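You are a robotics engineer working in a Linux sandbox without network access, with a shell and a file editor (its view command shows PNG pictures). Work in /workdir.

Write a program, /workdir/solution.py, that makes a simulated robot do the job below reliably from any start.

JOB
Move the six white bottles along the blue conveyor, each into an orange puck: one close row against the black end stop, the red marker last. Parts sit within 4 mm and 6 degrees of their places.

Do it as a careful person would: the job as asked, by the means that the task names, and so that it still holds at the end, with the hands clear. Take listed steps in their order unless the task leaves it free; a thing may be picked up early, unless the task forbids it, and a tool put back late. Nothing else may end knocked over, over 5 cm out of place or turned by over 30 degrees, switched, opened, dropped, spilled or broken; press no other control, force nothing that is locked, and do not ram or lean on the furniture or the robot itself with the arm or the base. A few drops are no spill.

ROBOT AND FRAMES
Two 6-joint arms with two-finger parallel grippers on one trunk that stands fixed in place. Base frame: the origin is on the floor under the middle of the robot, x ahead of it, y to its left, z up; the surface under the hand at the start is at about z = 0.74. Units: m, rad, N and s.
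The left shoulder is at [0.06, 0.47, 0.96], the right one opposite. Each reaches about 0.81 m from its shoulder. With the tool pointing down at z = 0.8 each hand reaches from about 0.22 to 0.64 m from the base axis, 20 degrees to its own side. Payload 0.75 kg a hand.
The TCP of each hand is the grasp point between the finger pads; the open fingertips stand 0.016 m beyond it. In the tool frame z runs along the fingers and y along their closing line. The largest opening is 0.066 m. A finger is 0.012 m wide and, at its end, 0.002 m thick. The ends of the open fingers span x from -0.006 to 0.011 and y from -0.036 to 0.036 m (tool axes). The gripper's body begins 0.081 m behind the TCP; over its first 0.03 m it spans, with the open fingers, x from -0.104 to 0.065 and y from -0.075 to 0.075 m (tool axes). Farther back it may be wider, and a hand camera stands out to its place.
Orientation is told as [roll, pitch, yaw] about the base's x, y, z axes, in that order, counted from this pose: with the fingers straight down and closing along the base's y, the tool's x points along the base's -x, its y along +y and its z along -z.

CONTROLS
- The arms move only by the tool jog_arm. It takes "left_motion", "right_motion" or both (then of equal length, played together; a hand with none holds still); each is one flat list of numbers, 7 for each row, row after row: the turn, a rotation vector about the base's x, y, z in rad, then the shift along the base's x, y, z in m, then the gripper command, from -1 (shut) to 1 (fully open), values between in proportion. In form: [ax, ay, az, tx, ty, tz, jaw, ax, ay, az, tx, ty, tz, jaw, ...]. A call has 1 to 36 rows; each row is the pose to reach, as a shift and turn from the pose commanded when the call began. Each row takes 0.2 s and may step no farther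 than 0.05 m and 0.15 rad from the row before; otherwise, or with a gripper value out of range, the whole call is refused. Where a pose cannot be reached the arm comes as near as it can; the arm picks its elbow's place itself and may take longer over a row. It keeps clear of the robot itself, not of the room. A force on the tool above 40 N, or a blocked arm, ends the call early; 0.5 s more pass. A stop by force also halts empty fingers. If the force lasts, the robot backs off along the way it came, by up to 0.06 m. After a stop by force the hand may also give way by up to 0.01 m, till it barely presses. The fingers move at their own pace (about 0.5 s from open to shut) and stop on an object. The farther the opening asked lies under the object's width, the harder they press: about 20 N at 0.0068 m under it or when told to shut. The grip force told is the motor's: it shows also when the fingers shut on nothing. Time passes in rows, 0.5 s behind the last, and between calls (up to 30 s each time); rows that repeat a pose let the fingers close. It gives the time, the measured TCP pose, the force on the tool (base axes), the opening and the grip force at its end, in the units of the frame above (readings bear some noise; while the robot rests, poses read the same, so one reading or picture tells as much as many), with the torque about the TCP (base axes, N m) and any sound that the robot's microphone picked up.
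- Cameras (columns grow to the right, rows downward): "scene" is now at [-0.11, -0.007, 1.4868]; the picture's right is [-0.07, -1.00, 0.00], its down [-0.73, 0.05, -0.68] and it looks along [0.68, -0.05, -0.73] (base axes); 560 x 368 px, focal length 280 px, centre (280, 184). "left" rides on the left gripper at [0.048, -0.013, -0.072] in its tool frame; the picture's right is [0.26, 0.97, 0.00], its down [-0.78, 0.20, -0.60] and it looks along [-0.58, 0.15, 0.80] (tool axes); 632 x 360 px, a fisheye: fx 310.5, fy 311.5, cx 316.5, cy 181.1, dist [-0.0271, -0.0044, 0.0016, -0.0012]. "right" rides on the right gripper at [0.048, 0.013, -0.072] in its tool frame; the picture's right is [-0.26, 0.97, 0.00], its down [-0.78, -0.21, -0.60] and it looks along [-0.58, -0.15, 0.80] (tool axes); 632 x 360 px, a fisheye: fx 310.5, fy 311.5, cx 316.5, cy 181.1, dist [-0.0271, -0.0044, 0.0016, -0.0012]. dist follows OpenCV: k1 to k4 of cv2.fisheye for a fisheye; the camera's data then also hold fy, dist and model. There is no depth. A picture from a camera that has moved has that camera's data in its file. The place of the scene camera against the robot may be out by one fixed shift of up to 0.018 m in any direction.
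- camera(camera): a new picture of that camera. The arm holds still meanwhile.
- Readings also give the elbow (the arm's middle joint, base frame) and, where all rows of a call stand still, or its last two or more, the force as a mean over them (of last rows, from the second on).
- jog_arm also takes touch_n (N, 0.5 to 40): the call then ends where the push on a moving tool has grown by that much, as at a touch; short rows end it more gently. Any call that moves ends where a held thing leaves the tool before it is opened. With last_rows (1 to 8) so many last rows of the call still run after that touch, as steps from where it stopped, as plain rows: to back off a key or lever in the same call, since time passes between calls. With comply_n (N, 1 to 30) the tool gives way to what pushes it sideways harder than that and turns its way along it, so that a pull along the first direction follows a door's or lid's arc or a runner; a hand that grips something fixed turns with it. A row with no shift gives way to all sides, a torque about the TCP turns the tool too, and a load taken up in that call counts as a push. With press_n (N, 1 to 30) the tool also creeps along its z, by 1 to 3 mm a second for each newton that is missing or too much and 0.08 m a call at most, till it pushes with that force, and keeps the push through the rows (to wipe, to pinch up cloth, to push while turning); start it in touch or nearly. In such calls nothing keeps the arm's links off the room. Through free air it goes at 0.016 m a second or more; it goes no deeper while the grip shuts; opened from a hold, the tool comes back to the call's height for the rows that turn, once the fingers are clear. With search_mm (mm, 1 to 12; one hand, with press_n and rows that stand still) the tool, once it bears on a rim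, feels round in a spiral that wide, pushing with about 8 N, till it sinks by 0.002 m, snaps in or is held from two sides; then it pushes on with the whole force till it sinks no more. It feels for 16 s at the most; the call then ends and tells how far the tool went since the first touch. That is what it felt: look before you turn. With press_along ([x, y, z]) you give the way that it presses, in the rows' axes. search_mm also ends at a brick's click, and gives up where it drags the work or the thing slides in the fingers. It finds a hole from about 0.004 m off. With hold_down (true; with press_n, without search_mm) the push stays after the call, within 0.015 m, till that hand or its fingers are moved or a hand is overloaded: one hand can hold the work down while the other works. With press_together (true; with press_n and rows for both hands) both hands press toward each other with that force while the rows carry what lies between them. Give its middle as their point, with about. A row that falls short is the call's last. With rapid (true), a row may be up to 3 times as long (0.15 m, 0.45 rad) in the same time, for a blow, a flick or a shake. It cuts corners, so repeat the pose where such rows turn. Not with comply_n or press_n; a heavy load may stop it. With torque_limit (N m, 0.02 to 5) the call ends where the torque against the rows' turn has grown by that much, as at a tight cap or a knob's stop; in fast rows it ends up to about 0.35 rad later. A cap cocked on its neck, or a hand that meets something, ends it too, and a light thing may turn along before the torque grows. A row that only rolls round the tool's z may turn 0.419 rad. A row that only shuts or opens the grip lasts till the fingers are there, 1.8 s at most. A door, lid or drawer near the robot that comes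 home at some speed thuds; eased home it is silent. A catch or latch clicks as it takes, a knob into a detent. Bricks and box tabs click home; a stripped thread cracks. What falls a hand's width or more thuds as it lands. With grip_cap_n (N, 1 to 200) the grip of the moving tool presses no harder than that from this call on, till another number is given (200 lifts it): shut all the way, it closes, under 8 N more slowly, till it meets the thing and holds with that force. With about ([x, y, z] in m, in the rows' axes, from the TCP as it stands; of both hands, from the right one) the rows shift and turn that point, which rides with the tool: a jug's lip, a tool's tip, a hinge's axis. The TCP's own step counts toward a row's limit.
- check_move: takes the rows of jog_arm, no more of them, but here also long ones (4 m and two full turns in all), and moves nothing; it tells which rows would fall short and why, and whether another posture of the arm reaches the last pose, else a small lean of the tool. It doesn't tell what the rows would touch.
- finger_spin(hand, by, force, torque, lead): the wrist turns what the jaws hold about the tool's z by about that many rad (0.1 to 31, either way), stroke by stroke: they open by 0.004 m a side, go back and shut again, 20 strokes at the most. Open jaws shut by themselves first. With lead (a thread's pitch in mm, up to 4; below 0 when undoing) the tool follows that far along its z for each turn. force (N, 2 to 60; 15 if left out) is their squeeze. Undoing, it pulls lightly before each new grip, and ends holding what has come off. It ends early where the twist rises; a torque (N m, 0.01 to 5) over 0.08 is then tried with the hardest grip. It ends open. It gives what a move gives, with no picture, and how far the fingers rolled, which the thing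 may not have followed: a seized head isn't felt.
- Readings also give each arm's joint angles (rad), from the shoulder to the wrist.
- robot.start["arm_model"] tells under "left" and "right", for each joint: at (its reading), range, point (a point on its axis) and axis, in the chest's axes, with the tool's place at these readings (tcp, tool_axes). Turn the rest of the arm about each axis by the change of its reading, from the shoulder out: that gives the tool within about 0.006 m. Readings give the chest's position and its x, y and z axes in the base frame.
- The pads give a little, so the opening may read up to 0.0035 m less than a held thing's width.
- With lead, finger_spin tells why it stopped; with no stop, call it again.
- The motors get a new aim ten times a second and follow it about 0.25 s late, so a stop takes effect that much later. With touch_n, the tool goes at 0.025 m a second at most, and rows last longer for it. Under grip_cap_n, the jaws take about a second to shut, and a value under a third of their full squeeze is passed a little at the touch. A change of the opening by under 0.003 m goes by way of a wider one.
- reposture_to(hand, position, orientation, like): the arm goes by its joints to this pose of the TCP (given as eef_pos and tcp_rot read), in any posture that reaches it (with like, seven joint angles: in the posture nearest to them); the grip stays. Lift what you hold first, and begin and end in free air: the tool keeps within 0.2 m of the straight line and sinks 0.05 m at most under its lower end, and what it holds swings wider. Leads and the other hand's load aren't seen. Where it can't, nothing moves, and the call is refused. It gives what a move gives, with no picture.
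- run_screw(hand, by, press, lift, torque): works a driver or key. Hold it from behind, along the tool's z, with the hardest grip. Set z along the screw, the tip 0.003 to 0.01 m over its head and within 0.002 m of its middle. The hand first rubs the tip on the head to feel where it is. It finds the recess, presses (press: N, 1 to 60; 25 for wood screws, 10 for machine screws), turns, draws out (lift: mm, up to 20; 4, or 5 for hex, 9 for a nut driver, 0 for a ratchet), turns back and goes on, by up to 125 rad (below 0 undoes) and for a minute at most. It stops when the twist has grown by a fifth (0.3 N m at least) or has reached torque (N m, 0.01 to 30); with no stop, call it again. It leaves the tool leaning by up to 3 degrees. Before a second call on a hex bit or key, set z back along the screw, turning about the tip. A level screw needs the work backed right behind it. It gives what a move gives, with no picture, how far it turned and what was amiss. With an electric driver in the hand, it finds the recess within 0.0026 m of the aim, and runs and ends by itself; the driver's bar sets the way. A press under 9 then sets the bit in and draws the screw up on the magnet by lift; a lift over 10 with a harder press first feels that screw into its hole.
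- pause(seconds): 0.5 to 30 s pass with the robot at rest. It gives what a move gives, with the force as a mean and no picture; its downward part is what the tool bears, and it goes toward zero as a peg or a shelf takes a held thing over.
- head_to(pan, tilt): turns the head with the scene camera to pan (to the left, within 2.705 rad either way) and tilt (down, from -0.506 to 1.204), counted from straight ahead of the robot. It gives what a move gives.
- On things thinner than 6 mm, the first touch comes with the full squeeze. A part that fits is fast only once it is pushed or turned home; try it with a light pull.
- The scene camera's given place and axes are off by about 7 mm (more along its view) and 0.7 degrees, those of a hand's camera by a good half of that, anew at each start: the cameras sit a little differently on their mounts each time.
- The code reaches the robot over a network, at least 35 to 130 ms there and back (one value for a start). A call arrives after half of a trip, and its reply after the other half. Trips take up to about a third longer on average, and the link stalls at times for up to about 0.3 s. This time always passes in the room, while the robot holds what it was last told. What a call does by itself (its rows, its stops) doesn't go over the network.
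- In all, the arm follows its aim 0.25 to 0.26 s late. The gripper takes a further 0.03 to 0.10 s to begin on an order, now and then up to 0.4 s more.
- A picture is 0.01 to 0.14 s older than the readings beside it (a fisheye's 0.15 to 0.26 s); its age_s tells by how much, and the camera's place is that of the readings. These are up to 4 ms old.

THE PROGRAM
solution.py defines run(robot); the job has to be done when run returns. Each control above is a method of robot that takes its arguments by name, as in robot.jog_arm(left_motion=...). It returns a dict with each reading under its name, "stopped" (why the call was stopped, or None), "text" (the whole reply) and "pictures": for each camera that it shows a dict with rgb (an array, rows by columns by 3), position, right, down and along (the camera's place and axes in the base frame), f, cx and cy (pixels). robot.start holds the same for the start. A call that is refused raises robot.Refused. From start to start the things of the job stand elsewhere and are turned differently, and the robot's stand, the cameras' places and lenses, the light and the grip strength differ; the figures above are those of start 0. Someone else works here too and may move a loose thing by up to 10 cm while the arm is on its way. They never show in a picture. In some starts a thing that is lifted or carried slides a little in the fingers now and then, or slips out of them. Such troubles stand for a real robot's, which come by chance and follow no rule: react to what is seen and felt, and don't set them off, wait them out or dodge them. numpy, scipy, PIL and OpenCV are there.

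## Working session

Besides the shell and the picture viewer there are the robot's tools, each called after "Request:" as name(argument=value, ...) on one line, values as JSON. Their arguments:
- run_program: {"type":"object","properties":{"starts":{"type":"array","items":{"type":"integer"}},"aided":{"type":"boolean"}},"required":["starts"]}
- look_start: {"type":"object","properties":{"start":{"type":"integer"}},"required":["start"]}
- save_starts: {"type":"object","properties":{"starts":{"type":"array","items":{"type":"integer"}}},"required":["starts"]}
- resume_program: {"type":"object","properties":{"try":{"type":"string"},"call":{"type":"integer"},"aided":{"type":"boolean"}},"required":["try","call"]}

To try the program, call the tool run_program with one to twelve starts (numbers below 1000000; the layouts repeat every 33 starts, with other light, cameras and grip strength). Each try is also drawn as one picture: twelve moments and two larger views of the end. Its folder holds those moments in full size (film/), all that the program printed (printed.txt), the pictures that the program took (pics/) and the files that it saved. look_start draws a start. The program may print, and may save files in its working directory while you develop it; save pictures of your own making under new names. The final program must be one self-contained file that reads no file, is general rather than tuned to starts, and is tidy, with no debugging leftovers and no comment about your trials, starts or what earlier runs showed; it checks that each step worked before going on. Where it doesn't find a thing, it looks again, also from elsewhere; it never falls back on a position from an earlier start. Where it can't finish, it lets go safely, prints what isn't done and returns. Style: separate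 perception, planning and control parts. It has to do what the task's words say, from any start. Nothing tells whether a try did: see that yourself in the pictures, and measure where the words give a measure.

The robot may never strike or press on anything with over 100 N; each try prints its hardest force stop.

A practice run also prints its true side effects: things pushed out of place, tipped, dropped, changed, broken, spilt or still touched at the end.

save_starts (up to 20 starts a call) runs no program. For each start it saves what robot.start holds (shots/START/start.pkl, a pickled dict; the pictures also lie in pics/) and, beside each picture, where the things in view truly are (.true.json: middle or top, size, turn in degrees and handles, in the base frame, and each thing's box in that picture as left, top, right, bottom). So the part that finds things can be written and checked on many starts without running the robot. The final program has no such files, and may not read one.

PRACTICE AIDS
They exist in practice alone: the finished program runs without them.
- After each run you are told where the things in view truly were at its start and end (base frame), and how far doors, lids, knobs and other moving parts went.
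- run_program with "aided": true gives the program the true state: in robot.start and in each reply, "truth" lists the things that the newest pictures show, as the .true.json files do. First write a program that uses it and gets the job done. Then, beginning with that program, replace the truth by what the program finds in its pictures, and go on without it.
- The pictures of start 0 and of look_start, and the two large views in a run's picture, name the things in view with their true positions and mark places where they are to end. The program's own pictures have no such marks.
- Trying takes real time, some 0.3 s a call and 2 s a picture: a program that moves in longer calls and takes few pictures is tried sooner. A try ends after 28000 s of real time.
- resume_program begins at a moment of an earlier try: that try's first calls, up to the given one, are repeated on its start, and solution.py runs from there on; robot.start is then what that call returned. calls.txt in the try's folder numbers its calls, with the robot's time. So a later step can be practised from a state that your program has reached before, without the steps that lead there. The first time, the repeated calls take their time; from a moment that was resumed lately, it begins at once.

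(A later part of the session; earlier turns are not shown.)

```bash
cd /workdir && sed -n 461,883p src/b_percep.py
```

```text
    def pose(self, thing, state=None):
        pose = self.own_pose(thing, state)
        return self.tool(thing.holder, state) @ pose if thing.holder else pose

    def eye(self, camera, picture, state=None):
        errors = self.values(camera, state)[-6:]
        mount = picture.given_pose if camera == "scene" else self.mounts[camera]
        mount = mount.turned(errors[3:], mount.p).shifted(errors[:3])
        return mount if camera == "scene" else self.tool(camera, state) @ mount

    def known(self):
        return [thing for thing in self.things if thing.base is not None]

    def loose(self):
        return [thing for thing in self.known() if not thing.holder and not thing.fallen]

    def standing(self):
        return [thing for thing in self.loose() if not thing.missing]

    def middle(self, thing):
        return self.pose(thing) @ (UP * HEIGHT[thing.kind] / 2)

    def put(self, thing, pose, doubt):
        thing.base, thing.pivot, thing.holder = pose, pose @ (UP * HEIGHT.get(thing.kind, 0.0) / 2), None
        thing.missing = thing.fallen = False
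        self.belief.restart(thing.name, doubt)

    def attach(self, thing, hand, grip, doubt):
        self.put(thing, grip, doubt)
        thing.pivot, thing.holder, thing.upset = PAD, hand, False

    def floor(self, point):
        """The height of the belt or the table under a point."""
        across, along, _ = self.lane(point)
        return BELT_Z if abs(across) < RAIL_INNER and 0 < along < BELT_LENGTH else TABLE_Z

    def lose(self, thing):
        """Take in that a thing may have fallen from where it was."""
        foot = self.pose(thing).p
        self.put(thing, Pose((*foot[:2], self.floor(foot))), sliding(0.02))
        thing.missing = thing.upset = True

    def doubt(self, thing, sigma):
        self.belief.loosen(thing.name, sigma)

    def distrust(self, thing):
        """Take in that a thing may not stand as it is thought to."""
        self.doubt(thing, TUMBLED_DOUBT / 2 if thing.fallen else sliding(0.005))
        thing.upset = True

    def load(self):
        return next((thing for thing in self.things if thing.holder), None)

    def bottle_in(self, puck):
        return next((bottle for bottle in self.standing() if bottle.kind == "bottle"
                     and length(self.pose(bottle).p - self.pose(puck).p - UP * PUCK_FLOOR) < 0.008), None)

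    def in_puck(self, foot):
        return any(sideways(self.pose(puck).p - foot) < 0.015 for puck in self.standing() if puck.kind == "puck")

    def place_on(self, anchor, point):
        """A function that gives a point of the anchor, as the estimate of that improves."""
        return lambda: self.pose(anchor) @ point

    def lane(self, point):
        """A point in the belt's frame: across, upstream of the stop, and up."""
        return self.pose(self.belt).inverse() @ point

    def nest(self, bottle, puck):
        """Take in that the bottle is in the puck, which has gone along with it."""
        self.doubt(puck, sliding(0.03))
        (inner, inner_rows), (outer, outer_rows) = self.foot_rows(bottle), self.foot_rows(puck)
        self.belief.take((inner_rows - outer_rows)[:2] / 0.0007, (outer - inner)[:2] / 0.0007)

    def push_row(self, row, foot):
        """Take in that something has been slid to the foot, pushing the row ahead of it."""
        along = max(self.lane(foot)[1], (2 * len(row) + 1) * PUCK_RADIUS)
        for puck in reversed(row):
            along -= 2 * PUCK_RADIUS
            excess = self.lane(self.pose(puck).p)[1] - along
            if excess < 0.0012:
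                return
            for thing in filter(None, (puck, self.bottle_in(puck))):
                self.belief.mean[self.belief.block[thing.name][:3]] -= excess * self.pose(self.belt).R[:, 1]
                self.doubt(thing, sliding(0.001 + 0.05 * excess))

    # Reading a picture.

    def prepare(self, camera, picture):
        self.belief.restart("bias", np.ones(len(EDGE_SHIFT)))
        self.belief.loosen(camera, SCENE_DRIFT if camera == "scene" else ARM_DRIFT)
        if camera != "scene":
            self.joints[camera] = inverse(camera, picture.given_pose @ self.mounts[camera].inverse())

    def observe_fingers(self, hand, picture):
        """Learn from the open fingers how the camera sits on the hand."""
        self.prepare(hand, picture)
        self.fit(hand, picture, [hand], (36, 24, 12, 6, 3, 3))

    def observe(self, camera, picture):
        """Update the estimate; afterwards each thing tells whether it was confirmed or is missing."""
        self.prepare(camera, picture)
        if self.belt.base is None:
            pose = detect_belt(picture, self.eye(camera, picture))
            if pose is None:
                return
            self.put(self.belt, pose, np.array([0.015, 0.015, 0, 0, 0, 0.02]))
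            self.fit(camera, picture, [self.belt], (8, 5, 3, 2))
        for thing in self.standing():
            self.doubt(thing, THING_DRIFT)
        for thing in filter(lambda thing: thing.fallen, self.things):
            self.doubt(thing, TUMBLED_DOUBT / 10)
        if camera in HANDS and camera not in self.aligned:
            if not self.align(camera, picture):
                return
        else:
            self.match(camera, picture, self.sightings(camera, picture), self.loose())
            self.refine(camera, picture, [self.belt], self.known())
        eye = self.eye(camera, picture)
        for thing in reversed(self.standing()):
            if not thing.confirmed and not (thing.kind == "puck" and self.bottle_in(thing)):
                screens = self.screens(camera, [self.belt] + [other for other in self.known() if other is not thing])
                thing.missing = absent(picture, eye, thing.kind, self.pose(thing).p, partial(self.hidden, screens, eye))
        self.adopt(camera, picture)

    def observe_load(self, thing, picture):
        """Measure how a thing sits in the fingers; if it has slid far, try out where it may have got to."""
        hand, grip = thing.holder, self.own_pose(thing)
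        self.doubt(thing, held_doubt(0.0003, 0.004))
        self.belief.loosen_along(thing.name, np.r_[0.003 * grip.R[:, 2], 0, 0, 0])
        self.observe(hand, picture)
        if thing.confirmed:
            return
        guesses = [grip.shifted(-slide * grip.R[:, 2]).turned((0, swing, 0), PAD)
                   for slide in (0.0, 0.005, 0.01) for swing in np.radians([0, -10, 10, -20, 20, -32, 32, -45, 45, -60, 60])]
        self.try_out(thing, hand, picture, [partial(self.attach, thing, hand, guess, held_doubt(0.003, 0.09)) for guess in guesses])

    def locate(self, thing, hand, picture):
        """Search a picture for a thing that may lie any way. One close view settles that it stands, two how it lies."""
        eye, belt = self.eye(hand, picture), self.pose(self.belt)
        others = [other for other in self.known() if other is not thing and not other.missing]
        near, far = self.screens(hand, [self.belt]), self.screens(hand, others)
        region = belt @ np.vstack([grid((-0.46 if z < -0.02 else -0.07, 0.05), (-0.16, BELT_LENGTH + 0.14), z, 0.005)
                                   for z in np.arange(TABLE_Z - BELT_Z + 0.015, 0.09, 0.011)])

        def taken(points):
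            return self.hidden(near, eye, points) | self.hidden(far, eye, 2 * points - eye.p)

        def suppose(pose):
            self.put(thing, pose, TUMBLED_DOUBT)
            self.belief.loosen_along(thing.name, np.r_[0.1 * (pose.p - eye.p), 0, 0, 0])

        def suppose_flat(middle, way):
            middle = eye.p + (middle - eye.p) * (self.floor(middle) + PUCK_HEIGHT / 2 - eye.p[2]) / (middle[2] - eye.p[2])
            self.put(thing, along_axis(middle - way * PUCK_HEIGHT / 2, way), TUMBLED_DOUBT * (1, 1, 0.1, 0.03, 0.03, 0))

        former = [] if thing.missing else [self.pose(thing)]
        guesses = [partial(self.doubt, thing, TUMBLED_DOUBT / 4)] if former else []
        poses = former + detect_tumbled(picture, eye, thing.kind, region, taken)
        if thing.kind == "puck":
            middles = spread_out([pose @ (UP * PUCK_HEIGHT / 2) for pose in poses], 0.02)[:3]
            guesses += [partial(suppose_flat, middle, way) for middle in middles for way in (UP, -UP)]
            poses = [along_axis(middle - way * PUCK_HEIGHT / 2, way) for middle in middles for way in directions(36)]
        if not self.try_out(thing, hand, picture, guesses + [partial(suppose, pose) for pose in poses], 0.7, 28):
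            if thing.fallen and thing.shown > 28 and not thing.confirmed:
                self.lose(thing)
            return
        pose = self.pose(thing)
        thing.upset = length(self.middle(thing) - eye.p) > 0.28
        height = pose.p[2] - self.floor(pose.p)
        if thing.kind == "bottle" and self.in_puck(pose.p):
            height -= PUCK_FLOOR
        if pose.lean() < 0.14 and abs(height) < 0.006:
            self.put(thing, Pose(pose.p - height * UP), sliding(0.004))
            self.refine(hand, picture, [], [thing])
        else:
            thing.fallen = True
            thing.upset |= not any(length(pose.p - old.p) < 0.012 and length(pose.R[:, 2] - old.R[:, 2]) < 0.2 for old in former)

    def try_out(self, thing, hand, picture, guesses, least_share=0.0, least_support=0):
        """Fit a thing's outline from each of the guesses, which set its estimate, and keep the best. Whether any fits."""
        earlier, belief, trials = dict(vars(thing)), self.belief.save(), []
        for guess in guesses:
            guess()
            self.refine(hand, picture, [], [thing], (24, 24, 16, 12, 8, 4, 2.5, 2.5))
            pose = self.pose(thing)
            if (thing.confirmed and thing.support >= max(least_support, least_share * thing.shown)
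                    and lowest(thing.kind, pose.p, pose.R[:, 2]) > TABLE_Z - 0.008):
                trials.append((3 * thing.support - thing.shown, dict(vars(thing)), self.belief.save()))
            self.belief.restore(belief)
        _, state, belief = max(trials, key=lambda trial: trial[0], default=(0, earlier, belief))
        vars(thing).update(state)
        self.belief.restore(belief)
        return bool(trials)

    def refine(self, camera, picture, fixed, things, reaches=(16, 8, 4, 2.5, 2.5)):
        """Fit the outlines of the things, leaving out those that the picture does not confirm."""
        before = self.belief.save()
        while True:
            support = self.fit(camera, picture, fixed + things, reaches)
            for thing in fixed + things:
                thing.shown, thing.support = support.get(thing, (0, 0))
                thing.confirmed = thing.support >= max(14, 0.5 * thing.shown)
                thing.missing &= not thing.confirmed
            if all(thing.confirmed or not thing.support for thing in things):
                return
            self.belief.restore(before)
            things = [thing for thing in things if thing.confirmed]
            if not fixed + things:
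                return

    def twist_rows(self, pose_under, keys, state):
        """A pose, and how it moves with the state: 6 x n, as a twist about the origin."""
        pose, rows = pose_under(state), np.zeros((6, len(state)))
        for at in np.concatenate([self.belief.block[key] for key in keys if key]):
            trial = state.copy()
            trial[at] += 1e-6
            moved = pose_under(trial)
            skew = moved.R @ pose.R.T
            spin = np.array([skew[2, 1], skew[0, 2], skew[1, 0]]) / 1e-6
            rows[:, at] = np.r_[(moved.p - pose.p) / 1e-6 - np.cross(spin, pose.p), spin]
        return pose, rows

    def eye_rows(self, camera, picture, state):
        return self.twist_rows(lambda trial: self.eye(camera, picture, trial), [camera], state)

    def owner_rows(self, owner, state):
        if owner in HANDS:
            return self.twist_rows(lambda trial: self.tool(owner, trial), [owner], state)
        return self.twist_rows(lambda trial: self.pose(owner, trial), [owner.name, owner.holder], state)

    def foot_rows(self, thing):
        pose, rows = self.owner_rows(thing, self.belief.mean)
        return pose.p, rows[:3] + np.cross(rows[3:].T, pose.p).T

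    def screens(self, camera, things):
        """The solids that can stand in a camera's way, with their poses."""
        found = [(self.pose(thing), solid) for thing in things for solid in SOLIDS[thing.kind]]
        for hand in HANDS:
            upper, fore, _ = links(hand, self.joints[hand])
            tool = self.tool(hand)
            if hand != camera:
                found += zip((upper, fore, tool), ARM_SOLIDS)
            for side, solids in FINGER_SOLIDS.items():
                found += [(tool @ Pose((0, side * self.opening[hand] / 2, 0)), solid) for solid in solids]
        return [(pose.inverse(), solid) for pose, solid in found]

    @staticmethod
    def hidden(screens, eye, points):
        blocked = np.zeros(len(points), bool)
        for to_own, solid in screens:
            blocked |= solid.blocks(to_own @ eye.p, to_own @ points)
        return blocked

    def sightings(self, camera, picture, slack=0.0):
        """Rough places of the standing things that the picture shows, if the belt is no more than the slack off."""
        eye, belt = self.eye(camera, picture), self.pose(self.belt)
        hidden = partial(self.hidden, self.screens(camera, [self.belt] + [thing for thing in self.things if thing.holder]), eye)
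        table = belt @ grid((-0.46, slack - 0.045), (-0.16, BELT_LENGTH + 0.14), TABLE_Z - BELT_Z, 0.004)
        lane = belt @ grid((-0.021 - slack, 0.022 + slack), (0.0, BELT_LENGTH + 0.03), 0.0, 0.003)
        return [Sighting(kind, spot, picture.project(eye.inverse() @ (spot + UP * TEMPLATE_MIDDLE[kind])))
                for kind in TEMPLATES for spots in (table, lane) for spot in detect(picture, eye, kind, spots, hidden)]

    def pairings(self, camera, picture, sightings, things):
        """Each thing with each sighting that may be it."""
        view, found = self.eye_rows(camera, picture, self.belief.mean), []
        for thing in things:
            near = [seen for seen in sightings
                    if seen.kind == thing.kind and np.all(np.abs(seen.foot - self.pose(thing).p) < (0.12, 0.12, 0.02))]
            if near:
                pixel, rows, noise = self.expected(thing, picture, view)
                spread = np.linalg.inv(rows @ self.belief.cov @ rows.T + noise ** 2 * np.eye(2))
                found += [Pairing((seen.pixel - pixel) @ spread @ (seen.pixel - pixel), thing, seen, rows / noise,
                                  (seen.pixel - pixel) / noise) for seen in near]
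        return found

    def match(self, camera, picture, sightings, things, first=None):
        """Move the estimate to the sightings, the plainest first. Gives how well they agree."""
        score = 0.0
        while True:
            likely = [first] if first else [pair for pair in self.pairings(camera, picture, sightings, things) if pair.surprise < 12]
            if not likely:
                return score
            pair, first = min(likely, key=lambda pair: pair.surprise + 4 * (pair.thing.kind == "bottle")), None
            self.belief.take(pair.rows, pair.misfit)
            things = [thing for thing in things if thing is not pair.thing]
            sightings = [seen for seen in sightings if seen is not pair.sighting]
            score += 1 - pair.surprise / 30

    def align(self, hand, picture):
        """Tie a hand's camera to what the scene camera has shown, trying each way to pair the things off."""
        sightings, before, trials = self.sightings(hand, picture, 0.08), self.belief.save(), []
        for first in self.pairings(hand, picture, sightings, self.loose()):
            if first.surprise < 25:
                trials.append((self.match(hand, picture, sightings, self.loose(), first), self.belief.save()))
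                self.belief.restore(before)
        if trials:
            self.belief.restore(max(trials, key=lambda trial: trial[0])[1])
            self.refine(hand, picture, [self.belt], self.known())
            confirmed = sum(thing.confirmed for thing in self.known())
            if self.belt.confirmed and confirmed >= max(3, len(sightings) / 2):
                self.aligned.add(hand)
                return True
        self.belief.restore(before)
        return False

    def adopt(self, camera, picture):
        """Take each sighting that no confirmed thing explains for a new or moved thing, if its outline fits."""
        for kind, spot, pixel in self.sightings(camera, picture):
            if kind == "bottle" and self.in_puck(spot):
                spot = spot + UP * PUCK_FLOOR
            thing = self.candidate(kind, spot)
            if thing is None:
                continue
            earlier, belief = dict(vars(thing)), self.belief.save()
            self.put(thing, Pose(spot), sliding(0.05))
            now, rows, noise = self.expected(thing, picture, self.eye_rows(camera, picture, self.belief.mean))
            self.belief.take(rows / noise, (pixel - now) / noise)
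            self.refine(camera, picture, [], [thing])
            if not (thing.confirmed and self.has_room(thing, self.pose(thing).p, 0.005)):
                vars(thing).update(earlier)
                self.belief.restore(belief)

    def candidate(self, kind, spot):
        """The thing that an unexplained sighting would be: one close by, a missing one, a new one, or one out of sight."""
        def rank(thing):
            if thing.base is None:
                return 2.0
            distance = length(self.pose(thing).p - spot)
            return distance + (0 if distance < 0.03 else 1 if thing.missing else 3 if distance < 0.12 else 9)

        best = min((thing for thing in self.things if thing.kind == kind and not (thing.confirmed or thing.holder or thing.fallen)),
                   key=rank, default=None)
        return best if best and rank(best) < 9 and self.has_room(best, spot, 0.012) else None

    def has_room(self, thing, foot, slack):
        """Whether a thing could stand at the foot, given the rails and the other things."""
        radius = SHAPES[thing.kind][0][0]
        across, _, height = self.lane(foot)
        if height > -0.02 and abs(across) > RAIL_INNER - radius + slack:
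            return False
        if any(other.fallen and length(self.middle(other) - foot - UP * HEIGHT[thing.kind] / 2) < 0.03 for other in self.things):
            return False
        for other in self.standing():
            offset = self.pose(other).p - foot
            nested = {thing.kind, other.kind} == {"puck", "bottle"} and sideways(offset) < 0.002 + slack
            if other is not thing and not nested and abs(offset[2]) < 0.02 and sideways(offset) < radius + SHAPES[other.kind][0][0] - slack:
                return False
        return True

    def expected(self, thing, picture, view):
        """Where the picture should show a thing's middle, how that moves with the state, and its noise."""
        eye, eye_rows = view
        pose, rows = self.owner_rows(thing, self.belief.mean)
        point = pose @ (UP * TEMPLATE_MIDDLE[thing.kind])
        seen = eye.inverse() @ point
        slope = picture.gradient(seen[None])[0] @ eye.R.T
        rows = np.hstack([slope, np.cross(point, slope)]) @ (rows - eye_rows)
        return picture.project(seen), rows, 1.0 + 0.003 * picture.focal[0] / length(seen)

    def edges(self, camera, picture, owners, state, widest):
        """Look for the owners' outlines near where the state puts them."""
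        eye, eye_rows = self.eye_rows(camera, picture, state)
        to_camera = eye.inverse()
        parts = []
        for owner in owners:
            pose, rows = self.owner_rows(owner, state)
            outlines = (finger_outlines(self.opening[owner]) if owner in HANDS
                        else OUTLINES[owner.kind](pose.inverse() @ eye.p))
            parts += [(owner, outline, pose, rows - eye_rows, pose @ outline.points) for outline in outlines]
        if not parts:
            return []
        everything = np.vstack([part[4] for part in parts])
        shown = picture.contains(picture.project(to_camera @ everything), 6)
        if owners != [camera]:
            present = [self.belt] + [thing for thing in self.known() if not thing.missing]
            kept, self.belief.mean = self.belief.mean, state
            shown[shown] = ~self.hidden(self.screens(camera, present), eye, everything[shown])
            self.belief.mean = kept
        found = []
        for (owner, outline, pose, twist, points), use in zip(parts, np.split(shown, np.cumsum([len(p[4]) for p in parts]))):
            if not use.any():
                continue
            points, seen = points[use], to_camera @ points[use]
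            pixels, slope = picture.project(seen), picture.gradient(seen) @ eye.R.T
            tangents = unit(np.einsum("nij,nj->ni", slope, outline.tangents[use] @ pose.R.T))
            normals = tangents[:, ::-1] * (1, -1)
            normals *= np.sign(np.einsum("ni,nij,nj->n", normals, slope, outline.outward[use] @ pose.R.T))[:, None]
            pull = np.einsum("ni,nij->nj", normals, slope)
            rows = np.hstack([pull, np.cross(points, pull)]) @ twist
            bias = self.belief.block["bias"][list(EDGE_SHIFT).index(outline.name)]
            rows[:, bias] = np.hypot(0.3, 0.0002 * length(pull))
            pixels = pixels + normals * (EDGE_SHIFT[outline.name] + rows[:, bias] * state[bias])[:, None]
            spread = np.sqrt(np.maximum(np.sum(rows @ self.belief.cov * rows, axis=1), 0))
            misfit, contrast = picture.find_edges(outline.channel, pixels, normals, np.minimum(3 * spread + 2.5, widest))
            found.append(Edges(owner, outline.name, rows, misfit, contrast > EDGE_CONTRAST[outline.channel],
                               length(pull), pixels, normals))
        return found

    def fit(self, camera, picture, owners, reaches):
        """Fit the outlines to the picture, coarse to fine. Gives each owner's shown and agreeing points."""
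        state, cov, found = self.belief.mean.copy(), self.belief.cov, []
        for reach in reaches:
            found = self.edges(camera, picture, owners, state, reach)
            if not found:
                return {}
            rows = np.vstack([part.rows for part in found])
            misfit = np.concatenate([part.misfit for part in found])
            sharp = np.concatenate([part.sharp for part in found])
            noise = np.concatenate([np.hypot(0.4, 0.00025 * part.scale) for part in found])
            crowd = np.concatenate([np.full(len(part.sharp), max(1.0, part.sharp.sum() / 4)) for part in found])
            target, left = misfit + rows @ (state - self.belief.mean), np.zeros(len(misfit))
            for _ in range(4):
                weight = sharp / (noise * np.sqrt(crowd) * (1 + (left / np.maximum(2 * noise, reach / 3)) ** 2))
                state, cov = self.belief.solve(rows * weight[:, None], target * weight)
                left = target - rows @ (state - self.belief.mean)
        self.belief.mean, self.belief.cov = state, cov
        agreeing = sharp & (np.abs(left) < 1.0 + 2 * noise)
        support = {}
        for part, good in zip(found, np.split(agreeing, np.cumsum([len(part.sharp) for part in found]))):
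            shown, count = support.get(part.owner, (0, 0))
            support[part.owner] = shown + len(good), count + good.sum()
        return support
```

```bash
cd /workdir && cat src/c_plan.py
```

```text
# ======================================================================================
# Planning: clearances, grips, relay spots and paths
# ======================================================================================

GRIP_HEIGHT = {"puck": 0.021, "bottle": 0.0865, "marker": 0.082}
GRIP_WIDTH = {"puck": 2 * PUCK_RADIUS, "bottle": 2 * CAP_RADIUS, "marker": 2 * STEM_RADIUS}
APPROACH_OPENING = {"puck": 0.062, "bottle": 0.042, "marker": 0.04}
RELEASE_OPENING = {"puck": 0.057, "bottle": 0.035, "marker": 0.032}
STAND_OFF = 0.032
RELAY_COST = 1.0
LATER_SITE_COST = 0.4
SNAG_COST = 0.25
LYING_COST = 4.0
LONGEST_SPAN = 0.601
JOINT_LOW = np.array([-2.0, -1.2, 0.55, -2.5, 0.25, -2.6])
JOINT_HIGH = np.array([2.0, 1.19, 2.7, 2.5, 2.1, 2.6])

# A grip: the tool's axes, and the direction of the gripped thing's own axis.
Grip = namedtuple("Grip", "cost axes lie")
Carry = namedtuple("Carry", "cost hand source target site")
# A site: functions for where a thing is lowered and where it is then slid to, the height of the rim
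# that it has to pass, the puck that takes it, and the row that it pushes ahead.
Site = namedtuple("Site", "foot end rim puck pushed")


def table_site(spot):
    return Site(lambda: spot, lambda: spot, 0.0, None, [])


def row_sites(world, row, shortfalls):
    """Sites for the next piece of the row: so far short of its slot, which gives the hand more room."""
    own = slot(len(row))
    free = world.lane(world.pose(row[-1]).p)[1] + 2 * PUCK_RADIUS + 0.005 if row else own + 0.009
    return [Site(world.place_on(world.belt, (0.0, max(free, own + short + 0.003), 0.0)),
                 world.place_on(world.belt, (0.0, own + short, 0.0)), RAIL_TOP, None, row) for short in shortfalls]


def puck_site(world, row, puck):
    """A bottle goes into the puck and draws it up to the row."""
    index = row.index(puck)
    return Site(world.place_on(puck, UP * PUCK_FLOOR), world.place_on(world.belt, (0.0, slot(index) + 0.0003, PUCK_FLOOR)),
                PUCK_HEIGHT - PUCK_FLOOR, puck, row[:index])


def between(start, end, count):
    return np.array(start) + np.linspace(0, 1, count)[:, None] * (np.array(end) - start)


FINGER_POINTS = np.vstack([between(tip, root, 15) for tip, root in (
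    ((-0.0025, 0.0, 0.016), (-0.022, 0.005, -0.04)), ((-0.0025, 0.002, 0.016), (-0.02, 0.024, -0.04)),
    ((0.008, 0.0, 0.016), (0.02, 0.005, -0.04)), ((0.008, 0.002, 0.016), (0.02, 0.024, -0.04)))] + [KNUCKLE_CORNERS])
BODY_POINTS = np.vstack([box_corners((-0.025, 0.025), np.linspace(-0.075, 0.075, 11), (-0.081, -0.111)),
                         box_corners((-0.104, -0.08, -0.05), (-0.025, 0.0, 0.025), (-0.081, -0.125)),
                         box_corners((-0.035, 0.035), (-0.035, 0.0, 0.035), (-0.11, -0.14, -0.2))])
CAMERA_POINTS = np.vstack([box_corners((0.039,), (-0.011, 0.011), (-0.066,)), box_corners((0.056,), (-0.011, 0.011), (-0.073,)),
                           box_corners((0.065,), (-0.011, 0.011), (-0.086,)), box_corners((0.045,), (-0.011, 0.011), (-0.095,))])


def hand_points(hand, opening):
    finger = FINGER_POINTS + (0, opening / 2, 0)
    camera = CAMERA_POINTS + (0, 0.013 if hand == "right" else -0.013, 0)
    return np.vstack([finger, finger * (1, -1, 1), BODY_POINTS, camera])


def load_points(kind):
    angles = np.linspace(0, 2 * np.pi, 12, endpoint=False)
    return np.vstack([ring(radius, z, angles) for radius, low, high in SHAPES[kind] for z in (low, high)])


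def outside(excess):
    """The signed distance from a box or cylinder, given by how much each of its bounds is passed."""
    return length(np.maximum(excess, 0)) + np.minimum(excess.max(axis=-1), 0)


class Obstacles:
    """The table, the conveyor, the card behind it and the things, apart from some."""

    def __init__(self, world, *apart_from):
        self.to_belt = world.pose(world.belt).inverse()
        cylinders = []
        for thing in world.known():
            if thing in apart_from or thing.holder:
                continue
            pose = world.pose(thing)
            if thing.fallen:
                cylinders += [(x, y, radius, z + radius) for radius, low, high in SHAPES[thing.kind]
                              for x, y, z in pose @ between(UP * low, UP * high, 5)]
            else:
                cylinders += [(*pose.p[:2], radius, pose.p[2] + high) for radius, _, high in SHAPES[thing.kind]]
                if thing.kind == "bottle":
                    cylinders.append((*pose.p[:2], BOTTLE_RADIUS, pose.p[2] + CAP_LOW - 0.003))
        self.cylinders = np.array(cylinders).reshape(-1, 4)

    def distance(self, points):
        x, y, z = (self.to_belt @ points).T
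        along = np.abs(y - BELT_LENGTH / 2 + 0.025) - BELT_LENGTH / 2 - 0.025
        gaps = [points[:, 2] - TABLE_Z,
                outside(np.stack([np.abs(x) - FRAME_HALF_WIDTH, along, z], -1)),
                outside(np.stack([np.abs(np.abs(x) - RAIL_OUTER) - (RAIL_OUTER - RAIL_INNER), along, z - RAIL_TOP], -1)),
                outside(np.stack([np.abs(x) - FRAME_HALF_WIDTH, np.abs(y + STOP_THICKNESS / 2) - STOP_THICKNESS / 2,
                                  z - STOP_HEIGHT], -1)),
                0.9 * (0.055 + 0.5 * (points[:, 2] - TABLE_Z) - x)]
        if len(self.cylinders):
            radial = length(points[:, None, :2] - self.cylinders[:, :2]) - self.cylinders[:, 2]
            gaps.append(outside(np.stack([radial, points[:, 2:] - self.cylinders[:, 3]], -1)).min(axis=1))
        return np.min(gaps, axis=0)

    def clearance(self, points):
        return self.distance(points).min()


def reachable(world, hand, tool):
    """Whether the joints can take the tool there, with the hand clear of the robot's own platform."""
    joints = world.joints_for(hand, tool)
    if np.any(joints < JOINT_LOW) or np.any(joints > JOINT_HIGH):
        return False
    x, _, z = (forward(hand, joints) @ hand_points(hand, MAX_OPENING)).T
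    return not np.any((x < PLATFORM_FRONT) & (z < PLATFORM_TOP))


def bearing(hand, point):
    return np.arctan2(*(point - SHOULDER[hand])[1::-1])


def least_tilt(hand, point):
    """About how far the fingers must swing outward to reach a point."""
    return np.arcsin(np.clip((length((point - SHOULDER[hand])[..., :2]) - 0.575) / 0.21, 0, 1))


def tilt_cost(tilt):
    return 1.5 * tilt ** 2 + 25 * np.maximum(tilt - 0.52, 0) ** 2


def gripping(kind, foot, grip):
    """The tool's pose with its pads on a thing whose foot is there. A puck is gripped by the end nearer the hand."""
    height = GRIP_HEIGHT[kind]
    if kind == "puck" and grip.axes[:, 2] @ grip.lie > 0.1:
        height = PUCK_HEIGHT - height
    return Pose(foot + height * grip.lie - grip.axes @ PAD, grip.axes)


def backed_off(tool, distance):
    return tool.shifted(-distance * tool.R[:, 2])


def stand_off(tool):
    """The pose from which the open fingers go in straight, their tips well over the thing's top."""
    return backed_off(tool, STAND_OFF / max(-tool.R[2, 2], 0.55))


def rated(world, hand, kind, grip, stations, opening, rise):
    """The grip with what speaks against it at the worst station, a foot with its obstacles; None if it is impossible."""
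    points, costs = hand_points(hand, opening), []
    wanted = np.tile(np.where(points[:, 2] > 0.0, 0.006, np.where(points[:, 2] > -0.02, 0.009, 0.016)), 3)
    for foot, obstacles in stations:
        tool = gripping(kind, foot, grip)
        if not all(reachable(world, hand, pose) for pose in (tool, tool.shifted(UP * rise), stand_off(tool))):
            return None
        gaps = obstacles.distance(np.vstack([pose @ points for pose in (tool, backed_off(tool, 0.015), stand_off(tool))]))
        if gaps.min() < 0.0005:
            return None
        joints = world.joints_for(hand, tool)
        snags = sum(sideways(tool.p - snag.p) < 0.03 and length(tool.turn_to(snag)) < 0.25 for snag in world.snags)
        costs.append(3 * max(0.0, (1 - gaps / wanted).max()) ** 2 + SNAG_COST * snags
                     + 4 * max(0.0, 0.8 - joints[2]) ** 2 + 3 * max(0.0, 0.5 - joints[4]) ** 2)
    return grip._replace(cost=grip.cost + max(costs))


def best_grip(world, hand, kind, stations, tilt, opening, rise, roll=0.0):
    """The grip whose heading leaves the hand the most room, on a thing that stands or is rolled out of the upright."""
    grips = []
    for swing in np.radians(np.arange(-90, 91, 10)):
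        heading = bearing(hand, stations[0][0]) + swing
        grip = Grip(0.12 * swing ** 2, tool_axes(heading, tilt - roll), about_z(heading) @ about_y(roll) @ UP)
        grips.append(rated(world, hand, kind, grip, stations, opening, rise))
    return cheapest(grips)


def plan_carry(world, thing, start, site, hand):
    """The best grips at both ends for one hand to carry a thing upright from start to the site, or None."""
    obstacles, carries, kind = Obstacles(world, thing), [], thing.kind
    foot, end = site.foot(), site.end()
    stations = [(foot, obstacles)]
    if site.rim:
        ahead = [puck for puck in site.pushed if length(world.pose(puck).p - end) < 2 * PUCK_RADIUS - 0.006]
        stations.append((end, Obstacles(world, thing, *ahead)))
    top = max(start[2], foot[2]) + PUCK_HEIGHT + 0.012
    least = max(least_tilt(hand, start), least_tilt(hand, foot))
    for tilt in np.radians(np.arange(0, 58, 5)):
        if carries and tilt_cost(tilt) + 0.3 > min(carry.cost for carry in carries):
            break
        if tilt < least - 0.15:
            continue
        target = best_grip(world, hand, kind, stations, tilt, RELEASE_OPENING[kind], top - foot[2])
        source = target and best_grip(world, hand, kind, [(start, obstacles)], tilt, APPROACH_OPENING[kind], top - start[2])
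        if source:
            carries.append(Carry(source.cost + target.cost + tilt_cost(tilt), hand, source, target, site))
    return cheapest(carries)


def plan_shift(world, thing, site):
    """The best grip to slide a thing a little way to the site's end without lifting it, or None."""
    stations, carries = [(foot, Obstacles(world, thing)) for foot in (world.pose(thing).p, site.end())], []
    for hand in HANDS:
        for tilt in np.radians(np.arange(0, 58, 5)):
            grip = best_grip(world, hand, thing.kind, stations, tilt, APPROACH_OPENING[thing.kind], 0.01)
            carries.append(grip and Carry(grip.cost + tilt_cost(tilt), hand, grip, grip, site))
    return cheapest(carries)


def cheapest(options):
    return min(filter(None, options), key=lambda option: option.cost, default=None)


def nearer_hand(point):
    return min(HANDS, key=lambda hand: length(point - SHOULDER[hand]))


def table_spots(world, thing, foot, giver, taker):
    """Free spots on the table on the way to the foot that suit both hands, the handiest first."""
    start, belt = world.pose(thing).p, world.pose(world.belt).p
    spots = grid((0.28, belt[0] - 0.085), (-0.4, 0.41), TABLE_Z, 0.015)
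    others = np.array([world.middle(other) for other in world.known() if other is not thing])
    others = others[others[:, 2] < BELT_Z]
    room = sideways(spots[:, None] - others).min(axis=1) if len(others) else np.ones(len(spots))
    cost = 1.5 * (length(spots - start) + length(spots - foot)) + 12 * np.maximum(0.12 - room, 0)
    for hand, end in ((giver, start), (taker, foot)):
        here, there = least_tilt(hand, spots), least_tilt(hand, end)
        cost += tilt_cost(np.maximum(here, there)) + 0.5 * np.maximum(there - here - 0.3, 0)
    usable = (room > 0.07) & (length(spots - start) > 0.05)
    return spread_out(spots[usable][np.argsort(cost[usable])][:400], 0.05)[:10]


def plan_route(world, thing, sites):
    """The first carry of the best way to one of the sites: direct, or by way of the table and the other hand."""
    def arrival(start, hands):
        best = None
        for rank, site in enumerate(sites):
            if best is None or best.cost > LATER_SITE_COST * rank + 0.5:
                carry = cheapest(plan_carry(world, thing, start, site, hand) for hand in hands)
                best = cheapest([best, carry and carry._replace(cost=carry.cost + LATER_SITE_COST * rank)])
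        return best

    start = world.pose(thing).p
    direct = arrival(start, HANDS)
    if direct and direct.cost < 1.5 * RELAY_COST:
        return direct
    routes, giver, taker = [], nearer_hand(start), nearer_hand(sites[0].foot())
    for count, spot in enumerate(table_spots(world, thing, sites[0].foot(), giver, taker)):
        if count >= 2 and (routes or direct):
            break
        second = arrival(spot, HANDS)
        first = second and cheapest(plan_carry(world, thing, start, table_site(spot), hand) for hand in HANDS)
        if first:
            routes.append(first._replace(cost=first.cost + second.cost + RELAY_COST))
    return cheapest(routes + [direct])


def plan_landing(world, thing, hand, tilt):
    """The best end on the table for a carry at this tilt: upright if the tilt allows, else on the thing's side. Or None."""
    kind, obstacles, carries = thing.kind, Obstacles(world, thing), []
    roll = np.sign(tilt) * np.pi / 2 if abs(tilt) > 1.35 else 0.0
    for rank, spot in enumerate(table_spots(world, thing, world.pose(thing).p * (0.8, 1, 1), hand, hand)):
        if len(carries) == 2:
            break
        foot = spot + UP * (SHAPES[kind][0][0] if roll else 0.0)
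        grip = best_grip(world, hand, kind, [(foot, obstacles)], tilt, RELEASE_OPENING[kind], 0.05, roll)
        if grip:
            cost = grip.cost + 0.05 * rank + (tilt - roll) ** 2 + (LYING_COST if roll else 0.0)
            carries.append(Carry(cost, hand, None, grip, table_site(foot)))
    return cheapest(carries)


def plan_righting(world, thing):
    """The best carry that stands a fallen thing on the table, or lays it so that the next one can. Or None."""
    pose, kind, sources = world.pose(thing), thing.kind, []
    stations = [(pose.p, Obstacles(world, thing))]
    for hand in HANDS:
        for tilt in np.radians(np.arange(-150, 151, 15)):
            all_axes = [pose.R @ tool_axes(heading, tilt) for heading in np.radians(np.arange(0, 360, 10))]
            grips = [Grip(np.arccos(-axes[2, 2]) ** 2 + 2 * axes[2, 1] ** 2, axes, pose.R[:, 2]) for axes in all_axes if axes[2, 2] < -0.5]
            source = cheapest(rated(world, hand, kind, grip, stations, APPROACH_OPENING[kind], 0.06) for grip in grips)
            if source:
                sources.append((source.cost + (LYING_COST if abs(tilt) > 1.35 else tilt ** 2), hand, tilt, source))
    best = None
    for least, hand, tilt, source in sorted(sources, key=lambda option: option[0]):
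        if best is None or least < best.cost - 0.2:
            carry = plan_landing(world, thing, hand, tilt)
            best = cheapest([best, carry and carry._replace(cost=carry.cost + source.cost, source=source)])
    return best


def plan_view(world, hand, spot, swing, distance):
    """A reachable pose, clear of everything, from which the hand's camera sees the spot, or None."""
    obstacles, points = Obstacles(world), hand_points(hand, MAX_OPENING)
    floor = TABLE_Z if hand in world.aligned else BELT_Z + BOTTLE_HEIGHT
    options = [(tilt, share * swing) for tilt in np.radians(np.arange(0, 51, 10)) for share in (1, 0.75, 0.5, 0.25, 0)]
    for tilt, turned in sorted(options, key=lambda option: option[0] + 0.6 * abs(option[1] - swing)):
        axes = tool_axes(bearing(hand, spot) + turned, tilt)
        eye = Pose(R=axes) @ world.mounts[hand]
        tool = Pose(spot - distance * unit(eye.R[:, 2] + 0.3 * axes[:, 2]) - eye.p, axes)
        while min(obstacles.clearance(tool @ points), (tool @ points)[:, 2].min() - floor) < 0.05 and tool.p[2] < 1.1:
            tool = tool.shifted(UP * 0.005)
        if reachable(world, hand, tool):
            return tool
    return None


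def rest_pose(hand):
    side = np.sign(SHOULDER[hand][1])
    return Pose((0.38, 0.4 * side, 0.99), tool_axes(-0.3 * side, 0.0))


def park_pose(hand):
    return Pose((0.3, 0.55 * np.sign(SHOULDER[hand][1]), 1.1), TOOL_DOWN)


def straight(start, end, step):
    """Poses along the straight way, without the first."""
    count = int(np.ceil(max(length(end.p - start.p) / step, length(start.turn_to(end)) / (4 * step), 1)))
    return [start.toward(end, (k + 1) / count) for k in range(count)]


def squared(world, load, poses):
    """The poses shifted so that the load keeps to the lane or well off the conveyor, and crosses the rail at right angles."""
    feet = np.array([pose @ world.own_pose(load).p for pose in poses])
    ends = world.lane(feet[[0, -1]])
    corners = np.array([ends[0], *((-0.09, *end[1:]) for end in ends if abs(end[0]) < RAIL_INNER), ends[1]])
    if len(corners) == 4:
        corners = ends
    marks = np.r_[0, np.cumsum(sideways(np.diff(corners, axis=0)) + 1e-9)]
    way = world.pose(world.belt) @ np.transpose([np.interp(np.linspace(0, marks[-1], len(poses)), marks, row) for row in corners.T])
    shifted = [pose.shifted(shift * (1, 1, 0)) for pose, shift in zip(poses, way - feet)]
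    return shifted if all(world.joints_for(load.holder, pose)[4] > 0.8 * JOINT_LOW[4] for pose in shifted) else poses


def transit(world, hand, goal, load=None):
    """Poses from the tool's own to the goal, just high enough over all that lies on the way."""
    start, obstacles = world.tool(hand), Obstacles(world)
    points, margin, step = hand_points(hand, world.opening[hand]), 0.035, 0.03
    if load:
        points = np.vstack([points, world.own_pose(load) @ load_points(load.kind)])
        margin, step = 0.012, 0.016
    first, last = world.joints[hand], world.joints_for(hand, goal, LONGEST_SPAN)
    count = int(max(length(goal.p - start.p) / 0.007, np.abs(last - first).max() / 0.04)) + 2
    poses = [world.tool_at(hand, joints) for joints in between(first, last, count)]
    if length((goal.p - start.p)[:2]) < 0.012 and length(start.turn_to(goal)) < 0.1:
        return straight(start, goal, step)
    poses, floors = squared(world, load, poses) if load else poses, []
    for pose in poses:
        height = min(start.p[2], goal.p[2])
        while (gap := obstacles.clearance(pose @ points + UP * (height - pose.p[2]))) < margin and height < 1.1:
            height += max(margin - gap, 0.002)
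        floors.append(height)
    floors[0], floors[-1] = max(floors[0], start.p[2]), max(floors[-1], goal.p[2])
    along = np.r_[0, np.cumsum([length((b.p - a.p)[:2]) for a, b in zip(poses, poses[1:])])]
    apart = np.maximum(np.abs(along[:, None] - along) - 0.02, 0)
    heights = (np.array(floors) - (1.2 if load else 0.3) * apart).max(axis=1)
    corners = [start] + [pose.shifted(UP * (height - pose.p[2])) for pose, height in zip(poses, heights)] + [goal]
    return resampled(corners, step)


def resampled(corners, step):
    """Poses at an even pace along the corners, without the first."""
    marks = np.r_[0, np.cumsum([max(length(b.p - a.p), length(a.turn_to(b)) / 4, 1e-9) for a, b in zip(corners, corners[1:])])]
    places = np.interp(np.linspace(0, marks[-1], int(marks[-1] / step) + 2)[1:], marks, np.arange(len(marks)))
    return [corners[int(at)].toward(corners[min(int(at) + 1, len(corners) - 1)], at % 1) for at in places]
```

```bash
cd /workdir && cat src/d_ctrl.py
```

```text
# ======================================================================================
# Control: moving soft arms precisely, and the skills built on that
# ======================================================================================


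class Trouble(Exception):
    """A step did not work; the job takes stock and goes on from what it finds."""


def droop(hand, joints, loaded):
    """How far each joint sags under gravity, and how far friction makes it trail its aim."""
    _, fore, tool = links(hand, joints)
    outward = about_z(joints[0])[:, 0]
    wrist = tool.p - WRIST_TO_TCP * tool.R[:, 2]
    elbow_out, wrist_out, tool_out = (np.array([fore.p, wrist, tool.p]) - SHOULDER[hand]) @ outward
    torque = np.cross(tool.p - wrist, -UP)
    load = 0.0035 * loaded
    sag = np.array([0.0, 0.0163 * elbow_out + 0.0192 * wrist_out + (0.0158 + load) * tool_out,
                    0.0295 * (wrist_out - elbow_out) + (0.0046 + load) * (tool_out - elbow_out),
                    0.045 * torque @ fore.R[:, 2], 0.037 * torque @ (fore.R @ about_z(joints[3]))[:, 1], 0.0])
    return sag, np.array([0.0046, 0.62 * abs(sag[1]), 0.008, 0.002, 0.0016, 0.0044])


class Arm:
    """Drives one arm so that its tool truly gets to the poses asked, in spite of sag and friction."""

    def __init__(self, robot, world, hand):
        self.robot, self.world, self.hand = robot, world, hand
        self.aim, self.aim_known = None, False
        self.opening = self.free_opening = MAX_OPENING
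        self.reply = robot.start

    def take(self, reply):
        self.reply = reply
        self.world.note(reply)

    @property
    def tool(self):
        return self.world.tool(self.hand)

    @property
    def joints(self):
        return self.world.joints[self.hand]

    def call(self, control, **arguments):
        try:
            self.take(getattr(self.robot, control)(**arguments))
        except self.robot.Refused as refusal:
            raise Trouble(f"a move of the {self.hand} arm was refused: {refusal}") from None
        if self.reply["stopped"]:
            self.aim, self.aim_known = self.aim_for(self.joints), False
            raise Trouble(f"the {self.hand} arm {self.reply['stopped']}")

    def reposture(self, pose):
        """Go by the joints to a pose as the motors read it; afterwards the commanded pose is known."""
        angles = Rotation.from_matrix(pose.R @ TOOL_DOWN).as_euler("xyz")
        self.call("reposture_to", hand=self.hand, position=pose.p.tolist(), orientation=angles.tolist(),
                  like=np.insert(inverse(self.hand, pose), 2, 0.0).tolist())
        self.aim, self.aim_known = pose, True

    def aim_for(self, joints, way=0.0):
        """The command that brings the joints to these readings, each coming the way given."""
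        sag, play = droop(self.hand, joints, any(thing.holder == self.hand for thing in self.world.things))
        return forward(self.hand, joints - sag + play * way)

    def send(self, aims):
        steps, last = [], self.aim
        for aim in aims:
            steps += straight(last, aim, 0.036)
            last = aim
        for first in range(0, len(steps), 36):
            part = steps[first:first + 36]
            rows = [np.r_[self.aim.turn_to(aim), aim.p - self.aim.p, 2 * self.opening / MAX_OPENING - 1] for aim in part]
            self.call("jog_arm", **{self.hand + "_motion": np.concatenate(rows).tolist()})
            self.aim = part[-1]

    def steer(self, course):
        """Take the joints through the readings given, leading each by its friction."""
        aims, last, way = [], self.joints, np.zeros(6)
        for joints in course:
            moving = np.abs(joints - last) > 0.0015
            way[moving] = np.sign(joints - last)[moving]
            last = np.where(moving, joints, last)
            aims.append(self.aim_for(joints, way))
        self.send(aims + aims[-1:])

    def follow(self, poses):
        self.steer([self.world.joints_for(self.hand, pose, LONGEST_SPAN) for pose in poses])

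    def move(self, *corners, step=0.012):
        """Go straight through the poses given."""
        self.follow(resampled([self.tool, *corners], step))

    def travel(self, goal, load=None):
        """Go to the goal over whatever lies between."""
        self.follow(transit(self.world, self.hand, goal, load))

    def swing(self, point, shift):
        """Shift a point of the tool a little sideways by the wrist alone, whose joints answer the most finely."""
        wrist, weights, here = np.eye(6)[3:5], np.array([1.0, 1.0, 0.4]), self.tool @ point
        slopes = 1e5 * weights * [self.world.tool_at(self.hand, self.joints + 1e-5 * axis) @ point - here for axis in wrist]
        change = np.linalg.solve(slopes @ slopes.T + 0.03 ** 2 * np.eye(2), slopes @ (weights * shift))
        self.steer([self.joints + change @ wrist])

    def settle(self, goal, point, tolerance, height_tolerance):
        """Nudge a point of the tool to where the goal has it. Gives what is left."""
        for attempt in range(4):
            error = goal @ point - self.tool @ point
            if abs(error[2]) > height_tolerance or sideways(error) > 0.005:
                self.move(goal.shifted(np.clip(0.15 * attempt * error, -0.002, 0.002)))
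            elif sideways(error) > tolerance * (1 + 0.25 * attempt):
                self.swing(point, error)
        return goal @ point - self.tool @ point

    def set_opening(self, opening):
        self.opening = min(opening, MAX_OPENING)
        self.send([self.aim] * 3)

    def holds(self, thing):
        return abs(self.world.opening[self.hand] + 0.001 - GRIP_WIDTH[thing.kind]) < 0.004


class Hands:
    """Looking, picking up and setting down, each with its checks."""

    def __init__(self, robot):
        self.robot, self.world = robot, World(robot.start)
        self.arms = {hand: Arm(robot, self.world, hand) for hand in HANDS}
        self.active = None

    def picture(self, camera):
        return Picture(self.robot.camera(camera=camera)["pictures"][camera])

    def look(self, camera):
        picture = self.picture(camera)
        self.world.observe(camera, picture)
        return picture

    def use(self, hand):
        """Give one arm the workspace."""
        if self.active not in (None, hand):
            self.arms[self.active].travel(rest_pose(self.active))
        self.active = hand
        return self.arms[hand]

    def park(self):
        """Take both arms out of the scene camera's view."""
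        for hand in sorted(HANDS, key=lambda hand: hand != self.active):
            arm, pose = self.arms[hand], park_pose(hand)
            if arm.aim is None or self.world.belt.base is None:
                arm.reposture(pose)
            elif length(arm.tool.p - pose.p) > 0.05:
                self.active = hand
                arm.travel(pose)
        self.active = None

    def overview(self, pan=0.0, tilt=0.8):
        self.park()
        self.robot.head_to(pan=pan, tilt=tilt)
        self.robot.pause(seconds=0.5)
        self.look("scene")

    def view(self, hand, spot, swing, distance):
        """Look at a spot with a hand's camera. Gives the picture, or None if the hand can't get there."""
        pose = plan_view(self.world, hand, spot, swing, distance)
        if pose is None:
            return None
        self.use(hand).travel(pose)
        return self.look(hand)

    def watch(self):
        """Look with the active hand until nothing in view moves any more."""
        world = self.world
        for _ in range(4):
            before = {thing: world.pose(thing).p for thing in world.standing()}
            self.robot.pause(seconds=0.5)
            self.look(self.active)
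            if all(thing in before and length(world.pose(thing).p - before[thing]) < 0.002 for thing in world.standing()):
                return

    def pick(self, thing, hand, grip):
        arm, world, kind = self.use(hand), self.world, thing.kind
        arm.opening = arm.free_opening = APPROACH_OPENING[kind]
        expected = gripping(kind, world.pose(thing).p, grip)
        arm.travel(stand_off(expected))
        self.look(hand)
        if not thing.confirmed:
            world.distrust(thing)
            raise Trouble(f"{thing.name} is not seen where it was")
        pose = world.pose(thing)
        goal = gripping(kind, pose.p, grip._replace(lie=pose.R[:, 2]))
        if length(goal.p - expected.p) > 0.009 or length(pose.R[:, 2] - grip.lie) > 0.15:
            world.doubt(thing, sliding(0.005))
            raise Trouble(f"{thing.name} is not where it was")
        arm.move(backed_off(goal, 0.026), goal, step=0.009)
        if length(goal @ PAD - arm.tool @ PAD) > 0.008 or length(arm.settle(goal, PAD, 0.0018, 0.003)) > 0.005:
            world.distrust(thing)
            raise Trouble(f"the fingers did not get round {thing.name}")
        arm.set_opening(0.0)
        if not arm.holds(thing):
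            world.distrust(thing)
            raise Trouble(f"the fingers missed {thing.name}")
        own = arm.tool.inverse() @ pose
        own = own.shifted((0, -(own @ (UP * GRIP_HEIGHT[kind]))[1], 0))
        world.attach(thing, hand, own, TUMBLED_DOUBT / 4 if thing.fallen else GRIPPING_DOUBT)

    def lift(self, thing):
        """Raise the held thing well clear and see how it hangs."""
        arm = self.arms[thing.holder]
        arm.move(arm.tool.shifted(UP * 0.06))
        self.world.observe_load(thing, self.picture(arm.hand))

    def holding(self, thing, foot, grip):
        """The tool's pose at which the held thing has its foot there and lies as the grip wants."""
        own = self.world.own_pose(thing)
        axes = turn_onto(grip.axes @ own.R[:, 2], grip.lie) @ grip.axes
        return Pose(foot - axes @ own.p, axes)

    def hover(self, thing, site, grip):
        """Take the held thing over its site, and measure both. Whether it is seen to be there."""
        arm, world = self.arms[thing.holder], self.world
        for _ in range(3):
            arm.travel(self.holding(thing, site.foot() + UP * (site.rim + 0.013), grip), thing)
            if not arm.holds(thing):
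                raise Trouble(f"{thing.name} has left the fingers")
            world.observe_load(thing, self.picture(arm.hand))
            if not thing.confirmed:
                continue
            if (site.puck and site.puck.missing) or not world.has_room(thing, site.foot(), 0.003):
                raise Trouble(f"the place for {thing.name} has changed")
            pose = world.pose(thing)
            if sideways(pose.p - site.foot()) < 0.007 and length(pose.R[:, 2] - grip.lie) < 0.09:
                return True
        return False

    def guide(self, thing, grip, *feet, step):
        """Take the held thing's foot through the points given."""
        self.arms[thing.holder].move(*(self.holding(thing, foot, grip) for foot in feet), step=step)

    def centre(self, thing, grip, foot):
        """Bring the held thing's foot exactly over a point."""
        self.arms[thing.holder].settle(self.holding(thing, foot, grip), self.world.own_pose(thing).p, 0.0009, 0.0035)

    def thread(self, thing, site, grip):
        """Bring the held thing's foot in below the rim round its site."""
        for offset in [np.zeros(3)] * 2 + list(ring(0.0018, 0.0, np.radians([0, 180, 90, 270]))):
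            if not self.hover(thing, site, grip):
                raise Trouble(f"{thing.name} sits badly in the fingers")
            foot = site.foot() + offset
            self.guide(thing, grip, foot + UP * (site.rim + 0.005), step=0.005)
            self.centre(thing, grip, foot + UP * (site.rim + 0.005))
            self.guide(thing, grip, foot + UP * 0.35 * site.rim, step=0.003)
            if self.world.pose(thing).p[2] < foot[2] + 0.7 * site.rim:
                return
        if site.puck:
            self.world.distrust(site.puck)
        raise Trouble(f"{thing.name} does not go in")

    def slide_home(self, thing, site, grip):
        """Slide the held thing to the site's end, just over the floor, and measure that it is there."""
        world = self.world
        start, end = world.pose(thing).p, site.end() + UP * 0.002
        self.guide(thing, grip, (*start[:2], end[2] + 0.002), end, step=0.004)
        world.push_row(site.pushed, world.pose(thing).p)
        if site.puck:
            world.nest(thing, site.puck)
        if thing.kind != "puck":
            world.observe_load(thing, self.picture(thing.holder))
        self.centre(thing, grip, site.end() + UP * 0.001)

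    def set_down(self, thing, site, grip):
        """Lower the held thing at the site and leave it there."""
        if site.rim:
            self.thread(thing, site, grip)
            self.slide_home(thing, site, grip)
        else:
            self.hover(thing, site, grip)
            self.guide(thing, grip, site.foot() + UP * 0.003, step=0.005)
            self.guide(thing, grip, self.world.pose(thing).p * (1, 1, 0) + UP * (site.foot()[2] - 0.0015), step=0.005)
        self.release(thing, site)

    def release(self, thing, site):
        """Let go, draw back and see that the thing stays as it was set down."""
        arm, world = self.arms[thing.holder], self.world
        pose, floor = world.pose(thing), site.end()[2]
        if pose.p[2] > floor + 0.008:
            raise Trouble(f"{thing.name} rests on something")
        arm.free_opening = RELEASE_OPENING[thing.kind]
        arm.set_opening(arm.free_opening)
        if pose.lean() < 0.8:
            world.put(thing, Pose((*pose.p[:2], floor)), sliding(0.002))
        else:
            world.put(thing, pose, TUMBLED_DOUBT / 2)
            thing.fallen = True
        if site.puck:
            world.nest(thing, site.puck)
        arm.move(stand_off(arm.tool))
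        self.look(arm.hand)
        if not thing.confirmed:
            world.distrust(thing)
            raise Trouble(f"{thing.name} is not seen where it was set down")

    def get_clear(self):
        """Back the active hand away from whatever it has met, and see how things stand."""
        arm, world, load = self.arms[self.active], self.world, self.world.load()
        self.robot.pause(seconds=0.5)
        arm.set_opening(arm.opening)
        if load and arm.holds(load):
            arm.move(arm.tool.shifted(UP * 0.035))
        else:
            if load:
                world.lose(load)
            arm.set_opening(max(arm.free_opening, world.opening[arm.hand]))
            arm.move(backed_off(arm.tool, 0.035))
        if not arm.aim_known:
            arm.reposture(arm.aim_for(arm.joints).shifted(UP * 0.01))
        if not world.load():
            self.watch()

    def put_away(self):
        """Set the held thing on a free spot of the table."""
        load = self.world.load()
        axis = self.world.own_pose(load).R[:, 2]
        carry = plan_landing(self.world, load, load.holder, np.arctan2(-axis[0], -axis[2]))
        if carry is None:
            raise Trouble(f"there is no room to set {load.name} down")
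        self.set_down(load, carry.site, carry.target)

    def let_go(self):
        """Lower the held thing onto whatever is under it, and leave it there."""
        load = self.world.load()
        arm, obstacles = self.arms[load.holder], Obstacles(self.world, load)
        points = np.vstack([arm.tool @ hand_points(arm.hand, MAX_OPENING), self.world.pose(load) @ load_points(load.kind)])
        drop = next(drop for drop in np.arange(0.0, 1.0, 0.002) if obstacles.clearance(points - UP * drop) < 0.001)
        arm.move(arm.tool.shifted(-UP * drop), step=0.005)
        arm.set_opening(RELEASE_OPENING[load.kind])
        self.world.lose(load)
        arm.move(stand_off(arm.tool))
```

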